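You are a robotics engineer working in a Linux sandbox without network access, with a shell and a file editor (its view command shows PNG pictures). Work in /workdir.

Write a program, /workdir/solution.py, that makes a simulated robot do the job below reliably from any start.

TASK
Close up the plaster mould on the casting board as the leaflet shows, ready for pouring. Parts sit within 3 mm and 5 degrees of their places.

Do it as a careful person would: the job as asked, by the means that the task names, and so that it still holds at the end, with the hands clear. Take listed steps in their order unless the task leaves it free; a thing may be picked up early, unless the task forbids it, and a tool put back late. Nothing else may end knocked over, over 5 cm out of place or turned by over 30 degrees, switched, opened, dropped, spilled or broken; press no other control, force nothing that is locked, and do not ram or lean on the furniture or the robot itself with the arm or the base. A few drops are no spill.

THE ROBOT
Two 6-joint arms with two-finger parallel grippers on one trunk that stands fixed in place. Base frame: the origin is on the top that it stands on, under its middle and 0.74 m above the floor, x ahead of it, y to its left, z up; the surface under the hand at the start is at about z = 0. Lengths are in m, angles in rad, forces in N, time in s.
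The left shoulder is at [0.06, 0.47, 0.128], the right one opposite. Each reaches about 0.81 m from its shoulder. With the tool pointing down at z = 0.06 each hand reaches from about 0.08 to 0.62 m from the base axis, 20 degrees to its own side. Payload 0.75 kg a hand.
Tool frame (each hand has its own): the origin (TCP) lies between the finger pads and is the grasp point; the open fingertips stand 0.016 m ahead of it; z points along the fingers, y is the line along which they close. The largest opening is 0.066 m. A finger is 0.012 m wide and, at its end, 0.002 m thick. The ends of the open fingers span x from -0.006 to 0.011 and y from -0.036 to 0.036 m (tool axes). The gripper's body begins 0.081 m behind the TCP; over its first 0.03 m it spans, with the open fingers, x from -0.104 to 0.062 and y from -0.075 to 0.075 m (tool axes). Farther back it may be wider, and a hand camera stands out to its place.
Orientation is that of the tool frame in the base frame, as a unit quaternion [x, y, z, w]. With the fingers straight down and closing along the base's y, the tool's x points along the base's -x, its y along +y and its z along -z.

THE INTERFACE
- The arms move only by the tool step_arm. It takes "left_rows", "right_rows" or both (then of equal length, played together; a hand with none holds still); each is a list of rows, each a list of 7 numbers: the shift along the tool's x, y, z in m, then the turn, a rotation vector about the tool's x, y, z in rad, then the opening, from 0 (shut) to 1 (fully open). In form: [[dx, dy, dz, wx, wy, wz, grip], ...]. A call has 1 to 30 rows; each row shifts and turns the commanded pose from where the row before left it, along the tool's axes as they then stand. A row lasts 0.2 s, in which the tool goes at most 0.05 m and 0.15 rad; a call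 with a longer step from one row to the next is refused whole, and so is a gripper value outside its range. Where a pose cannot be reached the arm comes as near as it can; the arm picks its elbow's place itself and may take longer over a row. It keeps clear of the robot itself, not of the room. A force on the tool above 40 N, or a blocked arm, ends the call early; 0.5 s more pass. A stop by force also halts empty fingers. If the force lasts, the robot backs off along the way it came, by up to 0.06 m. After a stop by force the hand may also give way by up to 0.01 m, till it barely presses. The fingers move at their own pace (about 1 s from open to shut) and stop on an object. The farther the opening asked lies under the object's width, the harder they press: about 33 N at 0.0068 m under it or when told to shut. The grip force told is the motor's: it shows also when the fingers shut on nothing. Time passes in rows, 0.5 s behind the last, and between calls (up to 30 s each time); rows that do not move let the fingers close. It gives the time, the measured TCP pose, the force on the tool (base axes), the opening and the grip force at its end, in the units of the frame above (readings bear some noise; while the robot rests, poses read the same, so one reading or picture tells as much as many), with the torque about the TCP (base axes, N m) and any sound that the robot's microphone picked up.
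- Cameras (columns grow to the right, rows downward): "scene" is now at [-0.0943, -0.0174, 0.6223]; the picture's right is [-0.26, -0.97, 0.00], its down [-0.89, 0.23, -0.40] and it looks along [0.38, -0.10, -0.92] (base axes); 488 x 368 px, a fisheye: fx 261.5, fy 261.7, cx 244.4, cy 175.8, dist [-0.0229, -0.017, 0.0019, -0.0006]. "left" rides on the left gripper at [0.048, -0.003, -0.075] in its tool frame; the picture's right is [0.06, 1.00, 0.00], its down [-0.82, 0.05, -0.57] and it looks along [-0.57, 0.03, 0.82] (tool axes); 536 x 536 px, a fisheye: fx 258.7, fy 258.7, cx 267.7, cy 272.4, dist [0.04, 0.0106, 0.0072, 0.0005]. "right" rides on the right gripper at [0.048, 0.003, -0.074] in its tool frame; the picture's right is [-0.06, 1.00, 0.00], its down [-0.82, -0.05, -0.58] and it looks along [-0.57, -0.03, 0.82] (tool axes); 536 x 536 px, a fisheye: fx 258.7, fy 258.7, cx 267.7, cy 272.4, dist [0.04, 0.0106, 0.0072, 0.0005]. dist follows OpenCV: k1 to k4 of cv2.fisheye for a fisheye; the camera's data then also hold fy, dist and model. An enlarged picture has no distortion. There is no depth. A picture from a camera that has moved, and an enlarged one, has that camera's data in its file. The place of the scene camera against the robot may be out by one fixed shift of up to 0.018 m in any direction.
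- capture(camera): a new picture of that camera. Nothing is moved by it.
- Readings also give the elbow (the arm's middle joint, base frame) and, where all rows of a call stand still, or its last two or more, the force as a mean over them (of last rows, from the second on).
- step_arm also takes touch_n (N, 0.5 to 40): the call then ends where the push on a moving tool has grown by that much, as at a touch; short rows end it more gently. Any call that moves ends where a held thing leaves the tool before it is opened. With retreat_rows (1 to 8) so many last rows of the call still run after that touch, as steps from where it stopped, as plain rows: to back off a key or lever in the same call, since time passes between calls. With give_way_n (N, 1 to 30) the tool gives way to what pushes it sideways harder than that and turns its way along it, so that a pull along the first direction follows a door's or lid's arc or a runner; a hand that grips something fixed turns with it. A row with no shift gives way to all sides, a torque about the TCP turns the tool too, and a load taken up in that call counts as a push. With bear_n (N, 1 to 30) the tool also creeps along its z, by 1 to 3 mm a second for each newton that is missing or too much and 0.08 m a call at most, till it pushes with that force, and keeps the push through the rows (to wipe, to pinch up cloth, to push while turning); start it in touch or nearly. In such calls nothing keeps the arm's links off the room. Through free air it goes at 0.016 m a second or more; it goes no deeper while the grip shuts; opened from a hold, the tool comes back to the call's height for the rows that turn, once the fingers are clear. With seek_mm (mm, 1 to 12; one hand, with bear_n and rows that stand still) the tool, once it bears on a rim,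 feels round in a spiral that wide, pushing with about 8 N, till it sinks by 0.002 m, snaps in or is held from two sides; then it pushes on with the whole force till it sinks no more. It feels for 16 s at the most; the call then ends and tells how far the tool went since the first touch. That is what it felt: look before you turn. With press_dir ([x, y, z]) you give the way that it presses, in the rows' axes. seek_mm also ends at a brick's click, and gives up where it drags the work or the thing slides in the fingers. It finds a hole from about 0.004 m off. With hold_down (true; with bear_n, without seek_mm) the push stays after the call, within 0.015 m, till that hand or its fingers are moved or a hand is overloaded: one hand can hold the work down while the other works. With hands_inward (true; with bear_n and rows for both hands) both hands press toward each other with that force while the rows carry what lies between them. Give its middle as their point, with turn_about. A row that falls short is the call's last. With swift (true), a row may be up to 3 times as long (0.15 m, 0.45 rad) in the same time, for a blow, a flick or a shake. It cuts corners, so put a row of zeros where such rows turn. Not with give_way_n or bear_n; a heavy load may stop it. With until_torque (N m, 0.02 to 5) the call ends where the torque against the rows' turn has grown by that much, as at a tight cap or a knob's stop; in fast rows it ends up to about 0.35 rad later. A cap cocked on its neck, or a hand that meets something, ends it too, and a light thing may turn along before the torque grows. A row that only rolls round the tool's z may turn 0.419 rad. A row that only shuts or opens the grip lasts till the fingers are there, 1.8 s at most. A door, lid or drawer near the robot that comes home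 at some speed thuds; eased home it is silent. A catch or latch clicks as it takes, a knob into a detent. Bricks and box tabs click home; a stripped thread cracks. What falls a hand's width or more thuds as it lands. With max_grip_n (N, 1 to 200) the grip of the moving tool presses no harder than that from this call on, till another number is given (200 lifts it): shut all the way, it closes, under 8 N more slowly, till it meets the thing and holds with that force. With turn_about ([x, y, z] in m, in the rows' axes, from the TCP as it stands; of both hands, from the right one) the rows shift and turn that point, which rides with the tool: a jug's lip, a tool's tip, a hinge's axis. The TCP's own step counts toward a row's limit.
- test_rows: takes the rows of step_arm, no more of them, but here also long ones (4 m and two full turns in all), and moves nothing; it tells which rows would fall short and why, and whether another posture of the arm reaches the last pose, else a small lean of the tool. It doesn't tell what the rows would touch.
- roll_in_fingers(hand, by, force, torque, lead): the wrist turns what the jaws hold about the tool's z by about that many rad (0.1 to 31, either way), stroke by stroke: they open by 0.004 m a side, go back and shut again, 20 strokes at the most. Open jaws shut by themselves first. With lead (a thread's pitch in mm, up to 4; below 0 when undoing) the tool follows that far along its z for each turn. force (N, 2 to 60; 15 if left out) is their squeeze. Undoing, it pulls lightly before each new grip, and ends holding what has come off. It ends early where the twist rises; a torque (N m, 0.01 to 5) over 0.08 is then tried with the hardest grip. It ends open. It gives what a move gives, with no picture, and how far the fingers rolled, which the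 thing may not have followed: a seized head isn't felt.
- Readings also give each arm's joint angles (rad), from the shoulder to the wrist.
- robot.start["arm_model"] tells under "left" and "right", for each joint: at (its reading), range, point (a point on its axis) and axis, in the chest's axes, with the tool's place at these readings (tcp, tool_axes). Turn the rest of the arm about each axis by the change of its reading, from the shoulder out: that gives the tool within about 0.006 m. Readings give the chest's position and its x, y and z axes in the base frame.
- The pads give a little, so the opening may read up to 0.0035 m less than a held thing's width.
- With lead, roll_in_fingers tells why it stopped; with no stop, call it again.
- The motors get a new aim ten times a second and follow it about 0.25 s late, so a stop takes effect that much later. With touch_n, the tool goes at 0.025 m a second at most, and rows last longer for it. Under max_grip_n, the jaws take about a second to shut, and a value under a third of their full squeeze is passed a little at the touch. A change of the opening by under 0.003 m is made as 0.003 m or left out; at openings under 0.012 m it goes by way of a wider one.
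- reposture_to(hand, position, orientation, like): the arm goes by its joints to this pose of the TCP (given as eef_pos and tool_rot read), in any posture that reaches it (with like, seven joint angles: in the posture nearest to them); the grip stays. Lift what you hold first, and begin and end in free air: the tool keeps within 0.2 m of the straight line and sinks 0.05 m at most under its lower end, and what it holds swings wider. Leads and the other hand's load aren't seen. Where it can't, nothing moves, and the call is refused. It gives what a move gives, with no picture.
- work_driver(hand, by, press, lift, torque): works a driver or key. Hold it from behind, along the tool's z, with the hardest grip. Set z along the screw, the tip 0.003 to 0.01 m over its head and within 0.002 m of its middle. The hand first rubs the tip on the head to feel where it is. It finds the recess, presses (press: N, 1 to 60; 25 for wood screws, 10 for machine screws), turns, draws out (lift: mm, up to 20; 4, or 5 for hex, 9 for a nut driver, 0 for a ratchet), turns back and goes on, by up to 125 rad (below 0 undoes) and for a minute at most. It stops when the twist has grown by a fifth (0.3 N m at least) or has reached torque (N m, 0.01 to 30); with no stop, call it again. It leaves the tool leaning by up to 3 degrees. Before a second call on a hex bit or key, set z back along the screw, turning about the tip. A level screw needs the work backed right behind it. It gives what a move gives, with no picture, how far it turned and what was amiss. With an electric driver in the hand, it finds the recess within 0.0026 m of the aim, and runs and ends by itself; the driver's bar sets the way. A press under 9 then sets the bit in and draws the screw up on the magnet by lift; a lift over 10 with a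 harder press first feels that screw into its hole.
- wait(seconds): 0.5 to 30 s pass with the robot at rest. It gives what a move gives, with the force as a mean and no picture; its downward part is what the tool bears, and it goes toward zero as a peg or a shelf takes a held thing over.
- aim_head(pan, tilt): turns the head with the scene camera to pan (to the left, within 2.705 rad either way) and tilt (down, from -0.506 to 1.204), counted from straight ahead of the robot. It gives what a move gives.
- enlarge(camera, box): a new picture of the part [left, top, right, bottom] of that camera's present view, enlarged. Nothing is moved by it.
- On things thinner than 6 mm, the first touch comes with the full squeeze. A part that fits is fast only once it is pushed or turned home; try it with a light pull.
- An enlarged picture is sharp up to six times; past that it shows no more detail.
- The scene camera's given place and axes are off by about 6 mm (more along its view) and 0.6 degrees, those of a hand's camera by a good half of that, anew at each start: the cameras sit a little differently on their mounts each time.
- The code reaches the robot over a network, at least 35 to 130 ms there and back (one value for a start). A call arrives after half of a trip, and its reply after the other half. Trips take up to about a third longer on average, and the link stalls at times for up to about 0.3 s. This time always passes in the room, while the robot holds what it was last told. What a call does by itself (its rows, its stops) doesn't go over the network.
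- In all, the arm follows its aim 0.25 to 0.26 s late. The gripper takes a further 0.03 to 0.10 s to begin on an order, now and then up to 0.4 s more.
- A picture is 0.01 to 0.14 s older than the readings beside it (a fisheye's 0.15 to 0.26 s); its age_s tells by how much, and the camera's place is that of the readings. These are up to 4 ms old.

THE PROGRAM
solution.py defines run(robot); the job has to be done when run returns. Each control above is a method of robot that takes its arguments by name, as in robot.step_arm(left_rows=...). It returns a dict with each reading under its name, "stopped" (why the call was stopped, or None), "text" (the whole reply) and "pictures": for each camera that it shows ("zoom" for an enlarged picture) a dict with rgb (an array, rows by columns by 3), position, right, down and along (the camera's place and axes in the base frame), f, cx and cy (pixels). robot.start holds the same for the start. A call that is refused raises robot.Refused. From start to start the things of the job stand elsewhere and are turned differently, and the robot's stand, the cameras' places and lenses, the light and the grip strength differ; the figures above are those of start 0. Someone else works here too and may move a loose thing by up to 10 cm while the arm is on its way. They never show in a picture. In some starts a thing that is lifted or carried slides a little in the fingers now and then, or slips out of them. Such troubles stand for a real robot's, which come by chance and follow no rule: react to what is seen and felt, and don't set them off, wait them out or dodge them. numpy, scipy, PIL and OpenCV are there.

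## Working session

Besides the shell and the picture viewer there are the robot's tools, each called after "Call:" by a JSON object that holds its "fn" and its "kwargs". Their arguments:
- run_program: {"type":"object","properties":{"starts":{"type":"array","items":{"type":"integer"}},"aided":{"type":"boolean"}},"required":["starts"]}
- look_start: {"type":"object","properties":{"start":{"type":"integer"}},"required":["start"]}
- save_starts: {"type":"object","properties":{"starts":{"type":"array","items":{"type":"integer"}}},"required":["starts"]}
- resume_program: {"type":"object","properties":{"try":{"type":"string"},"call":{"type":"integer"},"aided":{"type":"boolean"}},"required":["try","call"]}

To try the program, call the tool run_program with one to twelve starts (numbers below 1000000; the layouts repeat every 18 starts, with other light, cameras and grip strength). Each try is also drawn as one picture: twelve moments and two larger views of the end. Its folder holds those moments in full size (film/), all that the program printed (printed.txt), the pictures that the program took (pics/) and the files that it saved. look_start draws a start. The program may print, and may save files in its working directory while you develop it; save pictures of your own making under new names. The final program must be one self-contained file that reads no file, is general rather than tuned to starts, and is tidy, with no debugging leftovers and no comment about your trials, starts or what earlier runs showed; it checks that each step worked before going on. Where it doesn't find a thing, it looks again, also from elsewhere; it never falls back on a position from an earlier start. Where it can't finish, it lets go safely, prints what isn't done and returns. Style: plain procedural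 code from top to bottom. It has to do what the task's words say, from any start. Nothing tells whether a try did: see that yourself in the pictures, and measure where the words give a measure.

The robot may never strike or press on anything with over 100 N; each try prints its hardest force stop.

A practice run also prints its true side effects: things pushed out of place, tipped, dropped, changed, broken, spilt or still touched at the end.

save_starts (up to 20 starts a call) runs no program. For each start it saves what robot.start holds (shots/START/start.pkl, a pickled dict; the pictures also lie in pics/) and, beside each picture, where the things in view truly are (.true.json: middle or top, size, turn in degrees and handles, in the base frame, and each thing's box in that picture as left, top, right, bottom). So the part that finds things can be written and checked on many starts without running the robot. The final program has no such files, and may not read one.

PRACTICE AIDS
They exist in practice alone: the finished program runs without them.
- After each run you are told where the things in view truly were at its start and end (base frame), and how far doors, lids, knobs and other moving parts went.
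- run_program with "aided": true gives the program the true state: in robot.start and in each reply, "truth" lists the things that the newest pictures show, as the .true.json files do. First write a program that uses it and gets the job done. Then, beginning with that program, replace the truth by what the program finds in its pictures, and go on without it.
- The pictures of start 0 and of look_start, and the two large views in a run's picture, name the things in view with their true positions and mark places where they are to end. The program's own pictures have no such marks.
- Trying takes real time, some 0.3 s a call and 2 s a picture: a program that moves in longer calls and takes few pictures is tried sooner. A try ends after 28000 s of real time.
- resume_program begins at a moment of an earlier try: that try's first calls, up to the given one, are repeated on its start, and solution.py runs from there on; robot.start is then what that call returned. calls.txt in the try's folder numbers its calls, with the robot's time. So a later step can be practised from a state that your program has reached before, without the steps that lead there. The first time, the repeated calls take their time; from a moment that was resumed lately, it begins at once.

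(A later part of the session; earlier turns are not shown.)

```bash
cd /workdir; ls; wc -l src/*.py; cat build.sh; cat src/00_head.py src/10_shapes.py src/15_hand.py
```

```text
__pycache__
build.sh
c1.py
c2.py
c3.py
c4.py
c5.py
core.py
core_old.py
dev.py
final.py
geo.py
hooks.py
m1.py
m2.py
m3.py
m4.py
m5.py
m6.py
main_dev.py
mont.py
pics
runs
shots
solution.py
src
start0
summ.sh
t1.py
tmp
viz.py
   87 src/00_head.py
  150 src/10_shapes.py
   41 src/15_hand.py
  241 src/20_vision.py
   63 src/30_kin.py
  188 src/40_move.py
  204 src/50_look.py
  154 src/60_plan.py
  135 src/70_handle.py
   81 src/90_run.py
 1344 total
#!/bin/bash
cd /workdir; cat src/*.py > core.py; grep -v '#DEV$' core.py > final.py
"""Close up the plaster mould: foot piece, left half, right half, keeper frame, collar, sieve.

The head camera finds the things on the table. Each arm then measures its own errors against the
board with its hand camera, which also guides every grasp, guides every placing and checks the result.
"""
from types import SimpleNamespace

import cv2
import numpy as np
from scipy.optimize import least_squares
from scipy.spatial.transform import Rotation

MM = 0.001
DEG = np.pi / 180
UP = np.array([0.0, 0.0, 1.0])


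class Setback(Exception):
    """Something went wrong that a fresh look and another attempt may put right."""


# ---------------------------------------------------------------- poses (4 x 4, single or stacked)

inverse = np.linalg.inv


def joined(turn, place):
    place = np.asarray(place, float)
    T = np.zeros((*np.broadcast_shapes(turn.shape[:-2], place.shape[:-1]), 4, 4))
    T[..., :3, :3], T[..., :3, 3], T[..., 3, 3] = turn, place, 1
    return T


def about(axis, angle):
    return Rotation.from_rotvec(np.multiply.outer(angle, np.eye(3)[axis])).as_matrix()


def pose(place=(0, 0, 0), turn=(0, 0, 0)):
    return joined(Rotation.from_rotvec(turn).as_matrix(), place)


def upright(x, y, z=0.0, yaw=0.0):
    return joined(about(2, yaw), (x, y, z))


def carried(T, points):
    return points @ T[:3, :3].T + T[:3, 3]


def raised(T, by):
    return joined(T[..., :3, :3], T[..., :3, 3] + by * UP)


def backed(T, by):
    return joined(T[..., :3, :3], T[..., :3, 3] - by * T[..., :3, 2])


def moved(T, step):
    """T shifted by step[:3] and turned by step[3:] about its own origin, along the outer axes."""
    return joined(Rotation.from_rotvec(step[..., 3:]).as_matrix() @ T[:3, :3], T[:3, 3] + step[..., :3])


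def about_point(step, pivot):
    """The motion that turns by step[3:] about the pivot and shifts by step[:3]."""
    return moved(pose(pivot), step) @ pose(-pivot)


def gap(A, B):
    """The step that moves A onto B."""
    turn = Rotation.from_matrix(B[..., :3, :3] @ np.swapaxes(A[..., :3, :3], -1, -2)).as_rotvec()
    return np.concatenate([B[..., :3, 3] - A[..., :3, 3], turn], axis=-1)


def yaw_of(T):
    return np.arctan2(T[..., 1, 0] - T[..., 0, 1], T[..., 0, 0] + T[..., 1, 1])


def tilt_of(T):
    return np.arccos(np.clip(T[2, 2], -1, 1))


def wrapped(angle):
    return (angle + np.pi) % (2 * np.pi) - np.pi


def norm(v):
    return np.linalg.norm(v, axis=-1)

# ---------------------------------------------------------------- shapes (drawn in mm)

def line(a, b):
    a, b = np.array(a, float), np.array(b, float)
    n = max(1, round(norm(b - a) / 2.5))
    along = (np.arange(n)[:, None] + 0.5) / n
    return np.c_[(a + along * (b - a)) * MM, np.tile((b - a) / norm(b - a), (n, 1))]


def chain(*corners):
    return np.vstack([line(a, b) for a, b in zip(corners, corners[1:])])


def oblong(x0, x1, y0, y1, z):
    return chain((x0, y0, z), (x1, y0, z), (x1, y1, z), (x0, y1, z), (x0, y0, z))


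def block(x0, x1, y0, y1, z0, z1):
    posts = [line((x, y, z0), (x, y, z1)) for x in (x0, x1) for y in (y0, y1)]
    return np.vstack([oblong(x0, x1, y0, y1, z0), oblong(x0, x1, y0, y1, z1), *posts])


def arc(radius, z, reach=np.pi):
    n = max(16, round(radius * reach))
    a = ((np.arange(n) + 0.5) / n * 2 - 1) * reach
    return np.c_[radius * MM * np.cos(a), radius * MM * np.sin(a), np.full(n, z * MM), -np.sin(a), np.cos(a), 0 * a]


def off_box(x, y, z, x0, x1, y0, y1, z0, z1):
    """How far points lie outside a box; below 0 inside."""
    flat = np.maximum(np.maximum(x0 - x, x - x1), np.maximum(y0 - y, y - y1))
    return np.maximum(flat, np.maximum(z0 - z, z - z1))


def off_drum(r, z, radius, z0, z1):
    return np.maximum(r - radius, np.maximum(z0 - z, z - z1))


def off_board(x, y, z):
    x, y = np.abs(x), np.abs(y)
    rails = np.maximum(off_box(x, y, z, 45, 55.2, -99, 75.2, 0, 21.4), 0.6 * (z - 21.4) - 0.8 * (x - 48))
    plate = np.minimum(off_box(x, y, z, -99, 65, -99, 100, 0, 12), off_box(x, y, z, -99, 11.6, -99, 122, 0, 4))
    return np.minimum(np.minimum(plate, rails), off_drum(np.hypot(x, y), z, np.minimum(6, 25.4 - z), 0, 21.4))


def off_half(x, y, z):
    r = np.hypot(x, y)
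    body = np.minimum(off_box(x, y, z, 0, 36, -44, 44, 0, 78), off_box(x, y, z, 0, 42, -40, 40, 0, 41.5))
    bore = np.interp(z, (18.5, 18.6, 29.5, 70.9, 71), (25, 17.5, 22, 23.8, 27))
    return np.maximum(body, bore - r)


def off_frame(x, y, z):
    x, y = np.abs(x), np.abs(y)
    window = np.minimum(36.6 - x, 44.6 - y) + np.maximum(np.abs(z - 7) - 4.5, 0)
    bars = np.maximum(off_box(x, y, z, -99, 46.6, -99, 54.6, 0, 14), window)
    return np.minimum(bars, off_box(x, y, z, 42, 76, -99, 10.6, 0, 14))


def off_foot(x, y, z):
    r = np.hypot(x, y)
    drum = np.minimum(off_drum(r, z, np.minimum(24, 41 - z), 0, 18), off_drum(r, z, np.minimum(14, 32.5 - z), 0, 22))
    return np.maximum(drum, -off_drum(r, z, 6.5, -9, 11))


def off_collar(x, y, z):
    r = np.hypot(x, y)
    drum = np.minimum(off_drum(r, z, 29, 6.5, 26), off_drum(r, z, np.minimum(26, 24.5 + z), 0, 26))
    return np.maximum(drum, np.maximum(20.4, z - 3.6) - r)


def off_sieve(x, y, z):
    r = np.hypot(x, y)
    drum = np.minimum(off_drum(r, z, 27, 8, 34), off_drum(r, z, np.minimum(19.5, 18 + z), 0, 34))
    return np.maximum(drum, -off_drum(r, z, 24, 11, 99))


def off_leaflet(x, y, z):
    return np.maximum(off_box(x, y, z, 0, 188, -210, 210, 0, 265), 0.514 * z - 0.857 * x)


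def off_stand(x, y, z):
    """The head's pole and the feet of the two arms."""
    pole = np.minimum(off_drum(np.hypot(x, y), z, 50, 0, 60), off_drum(np.hypot(x + 0.3 * (z - 60), y), z, 32, 0, 600))
    r = np.hypot(x - 60, np.abs(y) - 470)
    return np.minimum(pole, np.minimum(off_drum(r, z, 108, 0, 22), off_drum(r, z, 78, 0, 160)))


def board_edges():
    edges = [block(-65, 65, -100, 100, 0, 12), arc(6, 12), arc(4, 21.4)]
    for s in (1, -1):
        section = [(45 * s, 12), (45 * s, 17.4), (48 * s, 21.4), (55.2 * s, 21.4), (55.2 * s, 12)]
        edges += [line((x, -75.2, z), (x, 75.2, z)) for x, z in section]
        edges += [chain(*[(x, y, z) for x, z in section + section[:1]]) for y in (-75.2, 75.2)]
        edges.append(chain((-11.6, 100 * s, 4), (-11.6, 122 * s, 4), (11.6, 122 * s, 4), (11.6, 100 * s, 4)))
    return np.vstack(edges)


def half_edges():
    section = [(44, 0), (25, 0), (25, 18.5), (17.5, 18.5), (22, 29.5), (23.8, 71), (27, 71), (27, 78), (44, 78)]
    edges = [line((36, -44, 78), (36, 44, 78)), block(36, 42, -40, 40, 0, 41.5)]
    edges += [arc(r, z, np.pi / 2) for r, z in ((25, 0), (17.5, 18.5), (23.8, 71), (27, 78))]
    for s in (1, -1):
        edges.append(chain(*[(0, s * y, z) for y, z in section + section[:1]]))
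        edges.append(chain((0, 44 * s, 0), (36, 44 * s, 0), (36, 44 * s, 78), (0, 44 * s, 78)))
    return np.vstack(edges)


def frame_edges():
    edges = [block(-46.6, 46.6, -54.6, 54.6, 0, 14), oblong(-39.1, 39.1, -47.1, 47.1, 14),
             oblong(-36.6, 36.6, -44.6, 44.6, 11.5), oblong(-36.6, 36.6, -44.6, 44.6, 2.5),
             block(46.6, 76, -10.6, 10.6, 0, 14), block(-76, -46.6, -10.6, 10.6, 0, 14)]
    edges = np.vstack(edges)
    seam = (np.abs(np.abs(edges[:, 0]) - 46.6 * MM) < 1e-6) & (np.abs(edges[:, 1]) < 10.5 * MM)
    return edges[~seam]


def make_shape(off, edges, colour, low, high, drums=(), yaws=(0,)):
    """A solid: distance function, sharp edges, round walls, colour, skin points and the yaws that look unlike."""
    low, high = np.array(low, float), np.array(high, float)
    cloud = np.random.default_rng(0).uniform(low, high, (60000, 3))
    skin = cloud[np.abs(off(*cloud.T) + 0.8) < 0.8][:400] * MM
    return SimpleNamespace(
        off=lambda p: off(p[..., 0] / MM, p[..., 1] / MM, p[..., 2] / MM) * MM,
        edges=np.vstack(edges), drums=drums, colour=colour, skin=skin, yaws=np.array(yaws) * DEG,
        middle=(low + high) / 2 * MM, radius=norm(high - low) / 2 * MM, round=len(yaws) == 1)


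SHAPES = {
    "board": make_shape(off_board, [board_edges()], "wood", (-65, -122, 0), (65, 122, 22), [(6, 12, 19.4)],
                        range(-90, 90, 6)),
    "foot": make_shape(off_foot, [arc(24, 0), arc(24, 17), arc(14, 18), arc(10.5, 22)], "white",
                       (-24, -24, 0), (24, 24, 22), [(24, 0, 17)]),
    "half": make_shape(off_half, [half_edges()], "white", (0, -44, 0), (42, 44, 78), (), range(0, 360, 10)),
    "frame": make_shape(off_frame, [frame_edges()], "red", (-76, -55, 0), (76, 55, 14), (), range(0, 180, 6)),
    "collar": make_shape(off_collar, [arc(29, 26), arc(29, 6.5), arc(22.4, 26), arc(20.4, 24), arc(20.4, 0), arc(26, 1.5)],
                         "white", (-29, -29, 0), (29, 29, 26), [(29, 6.5, 26)]),
    "sieve": make_shape(off_sieve, [arc(27, 34), arc(24, 34), arc(27, 8), arc(18, 11.2)], "green",
                        (-27, -27, 0), (27, 27, 34), [(27, 8, 34)]),
    "beaker": make_shape(lambda x, y, z: off_drum(np.hypot(x, y), z, 34.4, 0, 95), [arc(35, 95), arc(30.5, 95)], "white",
                         (-35, -35, 0), (35, 35, 95), [(34.5, 60, 95)]),
    "leaflet": make_shape(off_leaflet, [chain((0, -210, 0), (0, 210, 0), (159, 210, 265), (159, -210, 265), (0, -210, 0))],
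                          "white", (0, -210, 0), (188, 210, 265), (), range(-40, 41, 4)),
    "stand": SimpleNamespace(off=lambda p: off_stand(*np.moveaxis(p, -1, 0) / MM) * MM, middle=np.zeros(3), radius=0.7),
}


def shape_of(name):
    return SHAPES[name.split()[-1]]

def off_fingers(x, y, z, opening):
    back = 16 - z
    y = np.abs(y) - opening / 2
    wide = np.abs(x - 2.5) - np.minimum(5.5 + 0.37 * back, 32)
    thick = np.maximum(np.minimum(0.09 * back, 4) - y, y - np.minimum(1.5 + 0.4 * back, 27))
    return np.maximum(np.maximum(0.94 * wide, 0.93 * thick), np.maximum(-back, back - 96))


def finger_shape(opening):
    """The fingers and their slide as something that hides other things from the hand's camera."""
    def off(p):
        x, y, z = p[..., 0] / MM, p[..., 1] / MM, p[..., 2] / MM
        return (np.minimum(off_fingers(x, y, z, opening / MM), off_box(x, y, z, -20, 24, -77, 77, -100, -78)) - 1.2) * MM
    return SimpleNamespace(off=off, middle=np.array([0, 0, -0.05]), radius=0.1)


def fingertip_shape(opening):
    """The edges of the fingertips that the hand's camera sees."""
    y = opening / MM / 2
    edges = [part for s in (1, -1) for part in (
        np.repeat(line((7.66, s * y, 16), (-2.66, s * y, 16)), 3, axis=0),
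        line((-2.66, s * y, 16), (-16.24, s * (y + 3.76), -24)),
        line((7.66, s * (y + 1.3), 16), (15, s * (y + 6.75), -9)))]
    return SimpleNamespace(edges=np.vstack(edges), drums=(), skin=np.zeros((0, 3)), middle=np.zeros(3), radius=0,
                           off=lambda p: np.ones(p.shape[:-1]))


def hand_points(opening):
    """Points on the fingers and the gripper's body, each with the radius that it stands for."""
    points = []
    for back in (0.5, 4, 8, 13, 19, 26, 34, 44, 56, 66, 80):
        wide, inner, outer = min(5.5 + 0.37 * back, 32), min(0.09 * back, 4), min(1.5 + 0.4 * back, 27)
        points += [(2.5 + a * wide, s * (opening / MM / 2 + y), 16 - back, 0)
                   for a in (-1, 0, 1) for s in (1, -1) for y in (inner, outer)]
    points += [(x, y, -88, 13) for x in (-6, 16) for y in np.linspace(-66, 66, 7)]
    points += [(52, 0, -80, 14), (38, 0, -86, 8), (-45, 0, -122, 20), (-10, 0, -120, 34)]
    points += [(x, y, z, 17) for x, z in ((-93, -110), (-72, -120)) for y in (-9, 9)]
    points += [(0, 0, z, 36) for z in (-150, -175, -200)]
    return np.array(points) * MM
```

```bash
cd /workdir; cat src/20_vision.py src/30_kin.py
```

```text
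# ---------------------------------------------------------------- pictures

def ramp(x, zero, one):
    return np.clip((x - zero) / (one - zero), 0, 1)


def make_view(picture):
    """A picture with its lens and the place of its camera as the robot reads it."""
    U, _, V = np.linalg.svd(np.array([picture["right"], picture["down"], picture["along"]], float).T)
    read = pose(picture["position"])
    read[:3, :3] = U @ V
    rgb = cv2.GaussianBlur(np.asarray(picture["rgb"], np.float32), (0, 0), 0.8)
    return SimpleNamespace(rgb=rgb, read=read, place=read, dist=picture.get("dist"), maps={},
                           focal=np.array([picture["f"], picture.get("fy", picture["f"])]),
                           centre=np.array([picture["cx"], picture["cy"]]) - 0.5, table=None)


def tints(rgb):
    logs = np.log(rgb + 6)
    return logs[..., 0] - logs[..., 1], logs[..., 2] - logs[..., 1]


def table_colour(view):
    """The blue of the table in this camera; all other colours are judged against it."""
    pixels = project(view, np.mgrid[0:0.4:0.01, -0.45:0.45:0.01, 0:1].reshape(3, -1).T)
    colours = sample(view.rgb, pixels[in_picture(view, pixels)])
    u, v = tints(colours)
    return np.median(colours[v - u >= np.median(v - u)], axis=0)


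def colour_map(view, colour):
    """How much each pixel looks like this material, from 0 to 1."""
    if colour not in view.maps:
        u, v = (tint - of_table for tint, of_table in zip(tints(view.rgb), tints(view.table)))
        bright = view.rgb.max(axis=2) / view.table.max()
        pale = np.maximum(ramp(u - v, 0.17, 0.29), ramp(view.rgb.min(axis=2) / view.table.max(), 1.3, 1.6))
        view.maps[colour] = {
            "wood": lambda: ramp(v, -0.36, -0.5) * ramp(u, 0.12, 0.25) * ramp(u, 0.8, 0.65),
            "red": lambda: ramp(u, 0.5, 0.75) * ramp(v, -0.62, -0.48) * ramp(bright, 0.4, 0.6),
            "green": lambda: ramp(u, -0.02, -0.18) * ramp(v, -0.15, -0.3),
            "white": lambda: pale * ramp(v, -0.55, -0.42) * ramp(u, 0.55, 0.42) * ramp(bright, 0.6, 1),
        }[colour]().astype(np.float32)
    return view.maps[colour]


def project(view, points):
    p = (points - view.place[:3, 3]) @ view.place[:3, :3]
    if view.dist is None:
        scale = 1 / np.maximum(p[..., 2], 1e-3)
    else:
        r = np.hypot(p[..., 0], p[..., 1]) + 1e-9
        angle = np.minimum(np.arctan2(r, p[..., 2]), 1.6)
        scale = angle * np.polyval([*view.dist[::-1], 1], angle ** 2) / r
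    return p[..., :2] * scale[..., None] * view.focal + view.centre


def in_picture(view, pixels):
    height, width = view.rgb.shape[:2]
    inside = (pixels > 3).all(axis=-1) & (pixels < [width - 4, height - 4]).all(axis=-1)
    if view.dist is not None:
        inside &= np.linalg.norm(pixels - view.centre, axis=-1) < 0.53 * width
    return inside


def sample(image, pixels):
    flat = pixels.reshape(-1, 2).astype(np.float32)
    padded = np.resize(flat, (-(-len(flat) // 512), 512, 2))
    values = cv2.remap(image, padded, None, cv2.INTER_LINEAR, borderMode=cv2.BORDER_REPLICATE)
    return values.reshape(-1, *image.shape[2:])[:len(flat)].reshape(*pixels.shape[:-1], *image.shape[2:])


def edge_pixels(view, points, ways):
    """Where edge points show, and the unit vector across the edge there."""
    pixels = project(view, points)
    along = project(view, points + 1e-4 * ways) - pixels
    along /= np.linalg.norm(along, axis=-1, keepdims=True) + 1e-12
    return pixels, along[..., ::-1] * [-1, 1]


def in_sight(points, eye, bodies):
    """Which points no body hides from the eye."""
    seen = np.ones(len(points), bool)
    for shape, T in bodies:
        local = carried(inverse(T), points)
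        ray = carried(inverse(T), eye) - local
        length = np.linalg.norm(ray, axis=1)
        ray /= length[:, None]
        nearest = ((shape.middle - local) * ray).sum(axis=1)
        chord = shape.radius ** 2 - ((shape.middle - local) ** 2).sum(axis=1) + nearest ** 2
        half = np.sqrt(np.maximum(chord, 0))
        first, last = np.maximum(nearest - half, 0.8 * MM), np.minimum(nearest + half, length - 0.008)
        test = np.flatnonzero(seen & (chord > 0) & (last > first))
        far = first[test, None] + (last - first)[test, None] * np.linspace(0, 1, 56) ** 1.5
        seen[test] = shape.off(local[test, None] + far[..., None] * ray[test, None]).min(axis=1) > -0.05 * MM
    return seen


def outline(view, bodies, hiders=()):
    """The edges of the bodies that this view shows: points and their directions."""
    eye, found = view.place[:3, 3], []
    for shape, T in bodies:
        edges, (x, y, _) = [shape.edges], carried(inverse(T), eye)
        for radius, low, high in shape.drums:
            spread = np.arccos(min(1, radius * MM / max(np.hypot(x, y), 1e-6)))
            for a in np.arctan2(y, x) + np.array([spread, -spread]):
                rim = (radius * np.cos(a), radius * np.sin(a))
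                edges.append(line((*rim, low), (*rim, high)))
        edges = np.vstack(edges)
        found.append(np.c_[carried(T, edges[:, :3]), edges[:, 3:] @ T[:3, :3].T])
    edges = np.vstack(found)
    edges = edges[in_picture(view, project(view, edges[:, :3]))]
    return edges[in_sight(edges[:, :3], eye, [*bodies, *hiders])]


def find_edges(view, pixels, across, reach):
    """Offset of the nearest clear edge across each model edge, and how clear it is (0 to 1)."""
    step = max(0.5, reach / 16)
    offsets = np.arange(-reach - 2 * step, reach + 2.01 * step, step)
    track = pixels[:, None] + offsets[:, None] * across[:, None]
    along = across[:, None, ::-1] * [1, -1]
    profile = sum(sample(view.rgb, track + k * along) for k in (-2, 0, 2)) / 3
    slope = np.linalg.norm(profile[:, 2:] - profile[:, :-2], axis=2) / (2 * step)
    inner, offsets = slope[:, 1:-1], offsets[2:-2]
    peaks = (inner >= slope[:, :-2]) & (inner > slope[:, 2:]) & (inner > 2)
    merit = peaks * np.sqrt(np.minimum(inner, 40)) * np.exp(-0.5 * (offsets / (0.6 * reach)) ** 2)
    rows, best = np.arange(len(pixels)), merit.argmax(axis=1)
    a, b, c = (slope[rows, best + k] for k in range(3))
    fine = np.clip(0.5 * (a - c) / (a - 2 * b + c - 1e-9), -1, 1)
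    return offsets[best] + step * fine, np.minimum(b / 12, 1) * (merit[rows, best] > 0)


def fit_edges(views, edges_in, pivot, spread, start=np.zeros(6), reaches=(6, 4, 3, 2.5, 2, 2)):
    """Move a model so that its edges lie on those of the views.

    edges_in(view, motion) gives the model's visible edges; spread is what is expected of each part
    of the step. Gives the motion, the share of edges found and how well the step is known."""
    step, prior = np.array(start, float), np.diag(1 / np.square(spread))
    for turn, reach in enumerate(reaches):
        motion = about_point(step, pivot)
        if turn in (0, len(reaches) // 2):
            models = [edges_in(view, motion) for view in views]
            models = [(carried(inverse(motion), e[:, :3]), e[:, 3:] @ motion[:3, :3]) for e in models]
        known, pull, hits, count = prior.copy(), -prior @ step, 0, 0
        for view, (points, ways) in zip(views, models):
            if not len(points):
                continue
            points = carried(motion, points)
            pixels, across = edge_pixels(view, points, ways @ motion[:3, :3].T)
            offset, clear = find_edges(view, pixels, across, reach)
            rate = np.stack([((project(view, points + 1e-5 * e) - pixels) * across).sum(axis=1) / 1e-5
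                             for e in np.eye(3)], axis=1)
            slack = 0.35 + 0.15 * MM * np.linalg.norm(rate, axis=1)
            weight = clear / (1 + (offset / np.maximum(0.3 * reach, slack)) ** 2) ** 2 / (3 * slack) ** 2
            J = np.c_[rate, np.cross(points - pivot - step[:3], rate)]
            known += J.T @ (J * weight[:, None])
            pull += J.T @ (weight * offset)
            hits += ((np.abs(offset) < 2 * slack) & (clear > 0.25)).sum()
            count += len(points)
        step += np.linalg.solve(known, pull)
    return SimpleNamespace(step=step, motion=about_point(step, pivot), share=hits / max(count, 1), hits=hits,
                           known=known)


def slopes(view, blur):
    if blur not in view.maps:
        soft = cv2.GaussianBlur(view.rgb, (0, 0), blur)
        dx, dy = cv2.Sobel(soft, -1, 1, 0) * blur / 8, cv2.Sobel(soft, -1, 0, 1) * blur / 8
        view.maps[blur] = np.dstack([(dx * dx).sum(axis=2), 2 * (dx * dy).sum(axis=2), (dy * dy).sum(axis=2)])
    return view.maps[blur]


def likeness(view, edges, patches, turns, shifts, blur):
    """For many trial poses at once: how well edges and coloured patches match the view."""
    def place(points):
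        return points @ turns.transpose(0, 2, 1) + shifts[:, None]
    pixels, n = edge_pixels(view, place(edges[:, :3]), edges[:, 3:] @ turns.transpose(0, 2, 1))
    s = sample(slopes(view, blur), pixels)
    across = s[..., 0] * n[..., 0] ** 2 + s[..., 1] * n[..., 0] * n[..., 1] + s[..., 2] * n[..., 1] ** 2
    clear = np.sqrt(np.maximum(across - 2 * (s[..., 0] + s[..., 2] - across), 0))
    merit = (clear / (clear + 10) * in_picture(view, pixels)).mean(axis=1)
    total = max(1, sum(len(points) for _, points in patches))
    for colour, points in patches:
        merit += 0.5 * sample(colour_map(view, colour), project(view, place(points))).sum(axis=1) / total
    return merit


def patches_of(view, bodies, hiders, most=120):
    """Points of the bodies that must show their colour in this view."""
    patches = []
    for shape, T in bodies:
        points = carried(T, shape.skin[:most])
        points = points[in_picture(view, project(view, points))]
        others = [body for body in (*bodies, *hiders) if body[1] is not T]
        points = points[in_sight(points, view.place[:3, 3], others)]
        if len(points):
            patches.append((shape.colour, points))
    return patches


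def colour_share(view, shape, T, hiders):
    """How much of the body shows its own colour."""
    patches = patches_of(view, [(shape, T)], hiders)
    return sample(colour_map(view, shape.colour), project(view, patches[0][1])).mean() if patches else 0


def search_pose(view, edges, patches, pivot, spread, rng):
    """A wide random search for the step that brings a model onto the view."""
    edges = edges[rng.permutation(len(edges))[:200]]
    distance = np.median(np.linalg.norm(edges[:, :3] - view.place[:3, 3], axis=1))
    lever = np.median(np.linalg.norm(edges[:, :3] - pivot, axis=1))
    width = view.focal[0] * max(max(spread[:3]), max(spread[3:]) * lever) / distance
    steps = rng.normal(size=(600, 6)) * spread
    steps[0] = 0
    for scale in (0.5, 0.35, 0.25, 0.18, 0.12, 0.08, 0.05, 0.03):
        blur = min((1, 2, 4, 7), key=lambda b: abs(b - 0.4 * scale * width))
        turns = Rotation.from_rotvec(steps[:, 3:]).as_matrix()
        merit = likeness(view, edges, patches, turns, pivot + steps[:, :3] - turns @ pivot, blur)
        merit -= 0.004 * np.square(steps / spread).sum(axis=1)
        best = steps[np.argsort(-merit)[:16]]
        drift = rng.normal(size=(240, 16)) @ (best - best.mean(axis=0)) / 5
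        steps = np.r_[best, best[rng.integers(16, size=240)] + drift + rng.normal(size=(240, 6)) * spread * scale / 2]
    return best[0]


def locate(views, bodies, hiders, pivot, spread, search=True, tries=1):
    """Fit the bodies, as one rigid group, to the views."""
    def edges_in(view, motion):
        return outline(view, [(shape, motion @ T) for shape, T in bodies], hiders)
    spread = np.array(spread, float)
    best = fit_edges(views, edges_in, pivot, spread)
    edges = outline(views[0], bodies, hiders)
    if search and len(edges) >= 10:
        patches = patches_of(views[0], bodies, hiders)
        for seed in range(tries):
            start = search_pose(views[0], edges, patches, pivot, spread, np.random.default_rng(seed))
            fit = fit_edges(views, edges_in, pivot, spread, start)
            if fit.share > best.share:
                best = fit
    return best



# ---------------------------------------------------------------- arm geometry

UPPER_ARM, FOREARM, HAND = 0.3059, 0.300, 0.1997
ELBOW_SET = np.arctan2(0.06, 0.3)
INWARD_SWING = 1.343            # farther in, the shoulder meets its own stand
FULL_OPENING = 0.066
CHAIN_TO_TOOL = np.array([[0.0, 0, 1], [0, 1, 0], [-1, 0, 0]])
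FINGERS_DOWN = np.diag([-1.0, 1, -1])


def elbow_at(arm, q):
    return arm.shoulder + UPPER_ARM * (about(2, q[..., 0]) @ about(1, q[..., 1] + ELBOW_SET))[..., 2]


def forward(arm, q):
    """The tool's pose at the joint angles q, as the robot reckons it."""
    fore = about(2, q[..., 0]) @ about(1, q[..., 1] + q[..., 2] - np.pi / 2)
    turn = fore @ about(0, q[..., 3]) @ about(1, q[..., 4]) @ about(0, q[..., 5]) @ CHAIN_TO_TOOL
    return joined(turn, elbow_at(arm, q) + FOREARM * fore[..., 0] + HAND * turn[..., 2])


def joints_for(arm, T):
    x, y, z = (T[..., :3, 3] - HAND * T[..., :3, 2] - arm.shoulder).T
    reach = np.sqrt(x * x + y * y + z * z)
    at_shoulder = np.arccos(np.clip((UPPER_ARM ** 2 + reach ** 2 - FOREARM ** 2) / (2 * UPPER_ARM * reach), -1, 1))
    bend = np.arccos(np.clip((reach ** 2 - UPPER_ARM ** 2 - FOREARM ** 2) / (2 * UPPER_ARM * FOREARM), -1, 1))
    q0, q1, q2 = np.arctan2(y, x), np.arctan2(np.hypot(x, y), z) - at_shoulder - ELBOW_SET, bend + ELBOW_SET
    R = about(1, np.pi / 2 - q1 - q2) @ about(2, -q0) @ T[..., :3, :3] @ CHAIN_TO_TOOL.T
    return np.stack([q0, q1, q2, np.arctan2(R[..., 1, 0], -R[..., 2, 0]), np.arccos(np.clip(R[..., 0, 0], -1, 1)),
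                     np.arctan2(R[..., 0, 1], R[..., 0, 2])], axis=-1)


def joint_room(arm, q):
    """Angle left before the nearest joint limit or a stretched joint, scaled to the swing's."""
    inward, q = -arm.side * q[..., 0], q.T
    return np.min([INWARD_SWING - inward, inward + 0.9, (q[1] + 1.7) / 2, (1.15 - q[1]) / 2, (q[2] - 0.6) / 3,
                   (3.0 - q[2]) / 2, (2.6 - abs(q[3])) / 2, (q[4] - 0.25) / 3, (2.15 - q[4]) / 2,
                   (2.95 - abs(q[5])) / 3], axis=0)


# An arm's errors are 18 numbers: the place of its foot, its joints' zeros and the place of its camera.
ERROR_SIZES = np.r_[[12 * MM] * 2, 4 * MM, [0.3 * DEG] * 2, 1 * DEG, [1.5 * DEG] * 3, [3 * DEG] * 3,
                    [3.5 * MM] * 3, [0.4 * DEG] * 3]


def tool_at(arm, q, errors):
    """Where the tool truly is when the joints read q."""
    return about_point(errors[:6], arm.shoulder) @ forward(arm, q + errors[6:12])


def eye_at(arm, q, errors):
    return tool_at(arm, q, errors) @ moved(arm.mount, errors[12:])


def joints_at(arm, T):
    """What the joints read when the tool truly is at T."""
    return joints_for(arm, inverse(about_point(arm.errors[:6], arm.shoulder)) @ T) - arm.errors[6:12]


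def tool_of(arm):
    return tool_at(arm, arm.q, arm.errors)
```

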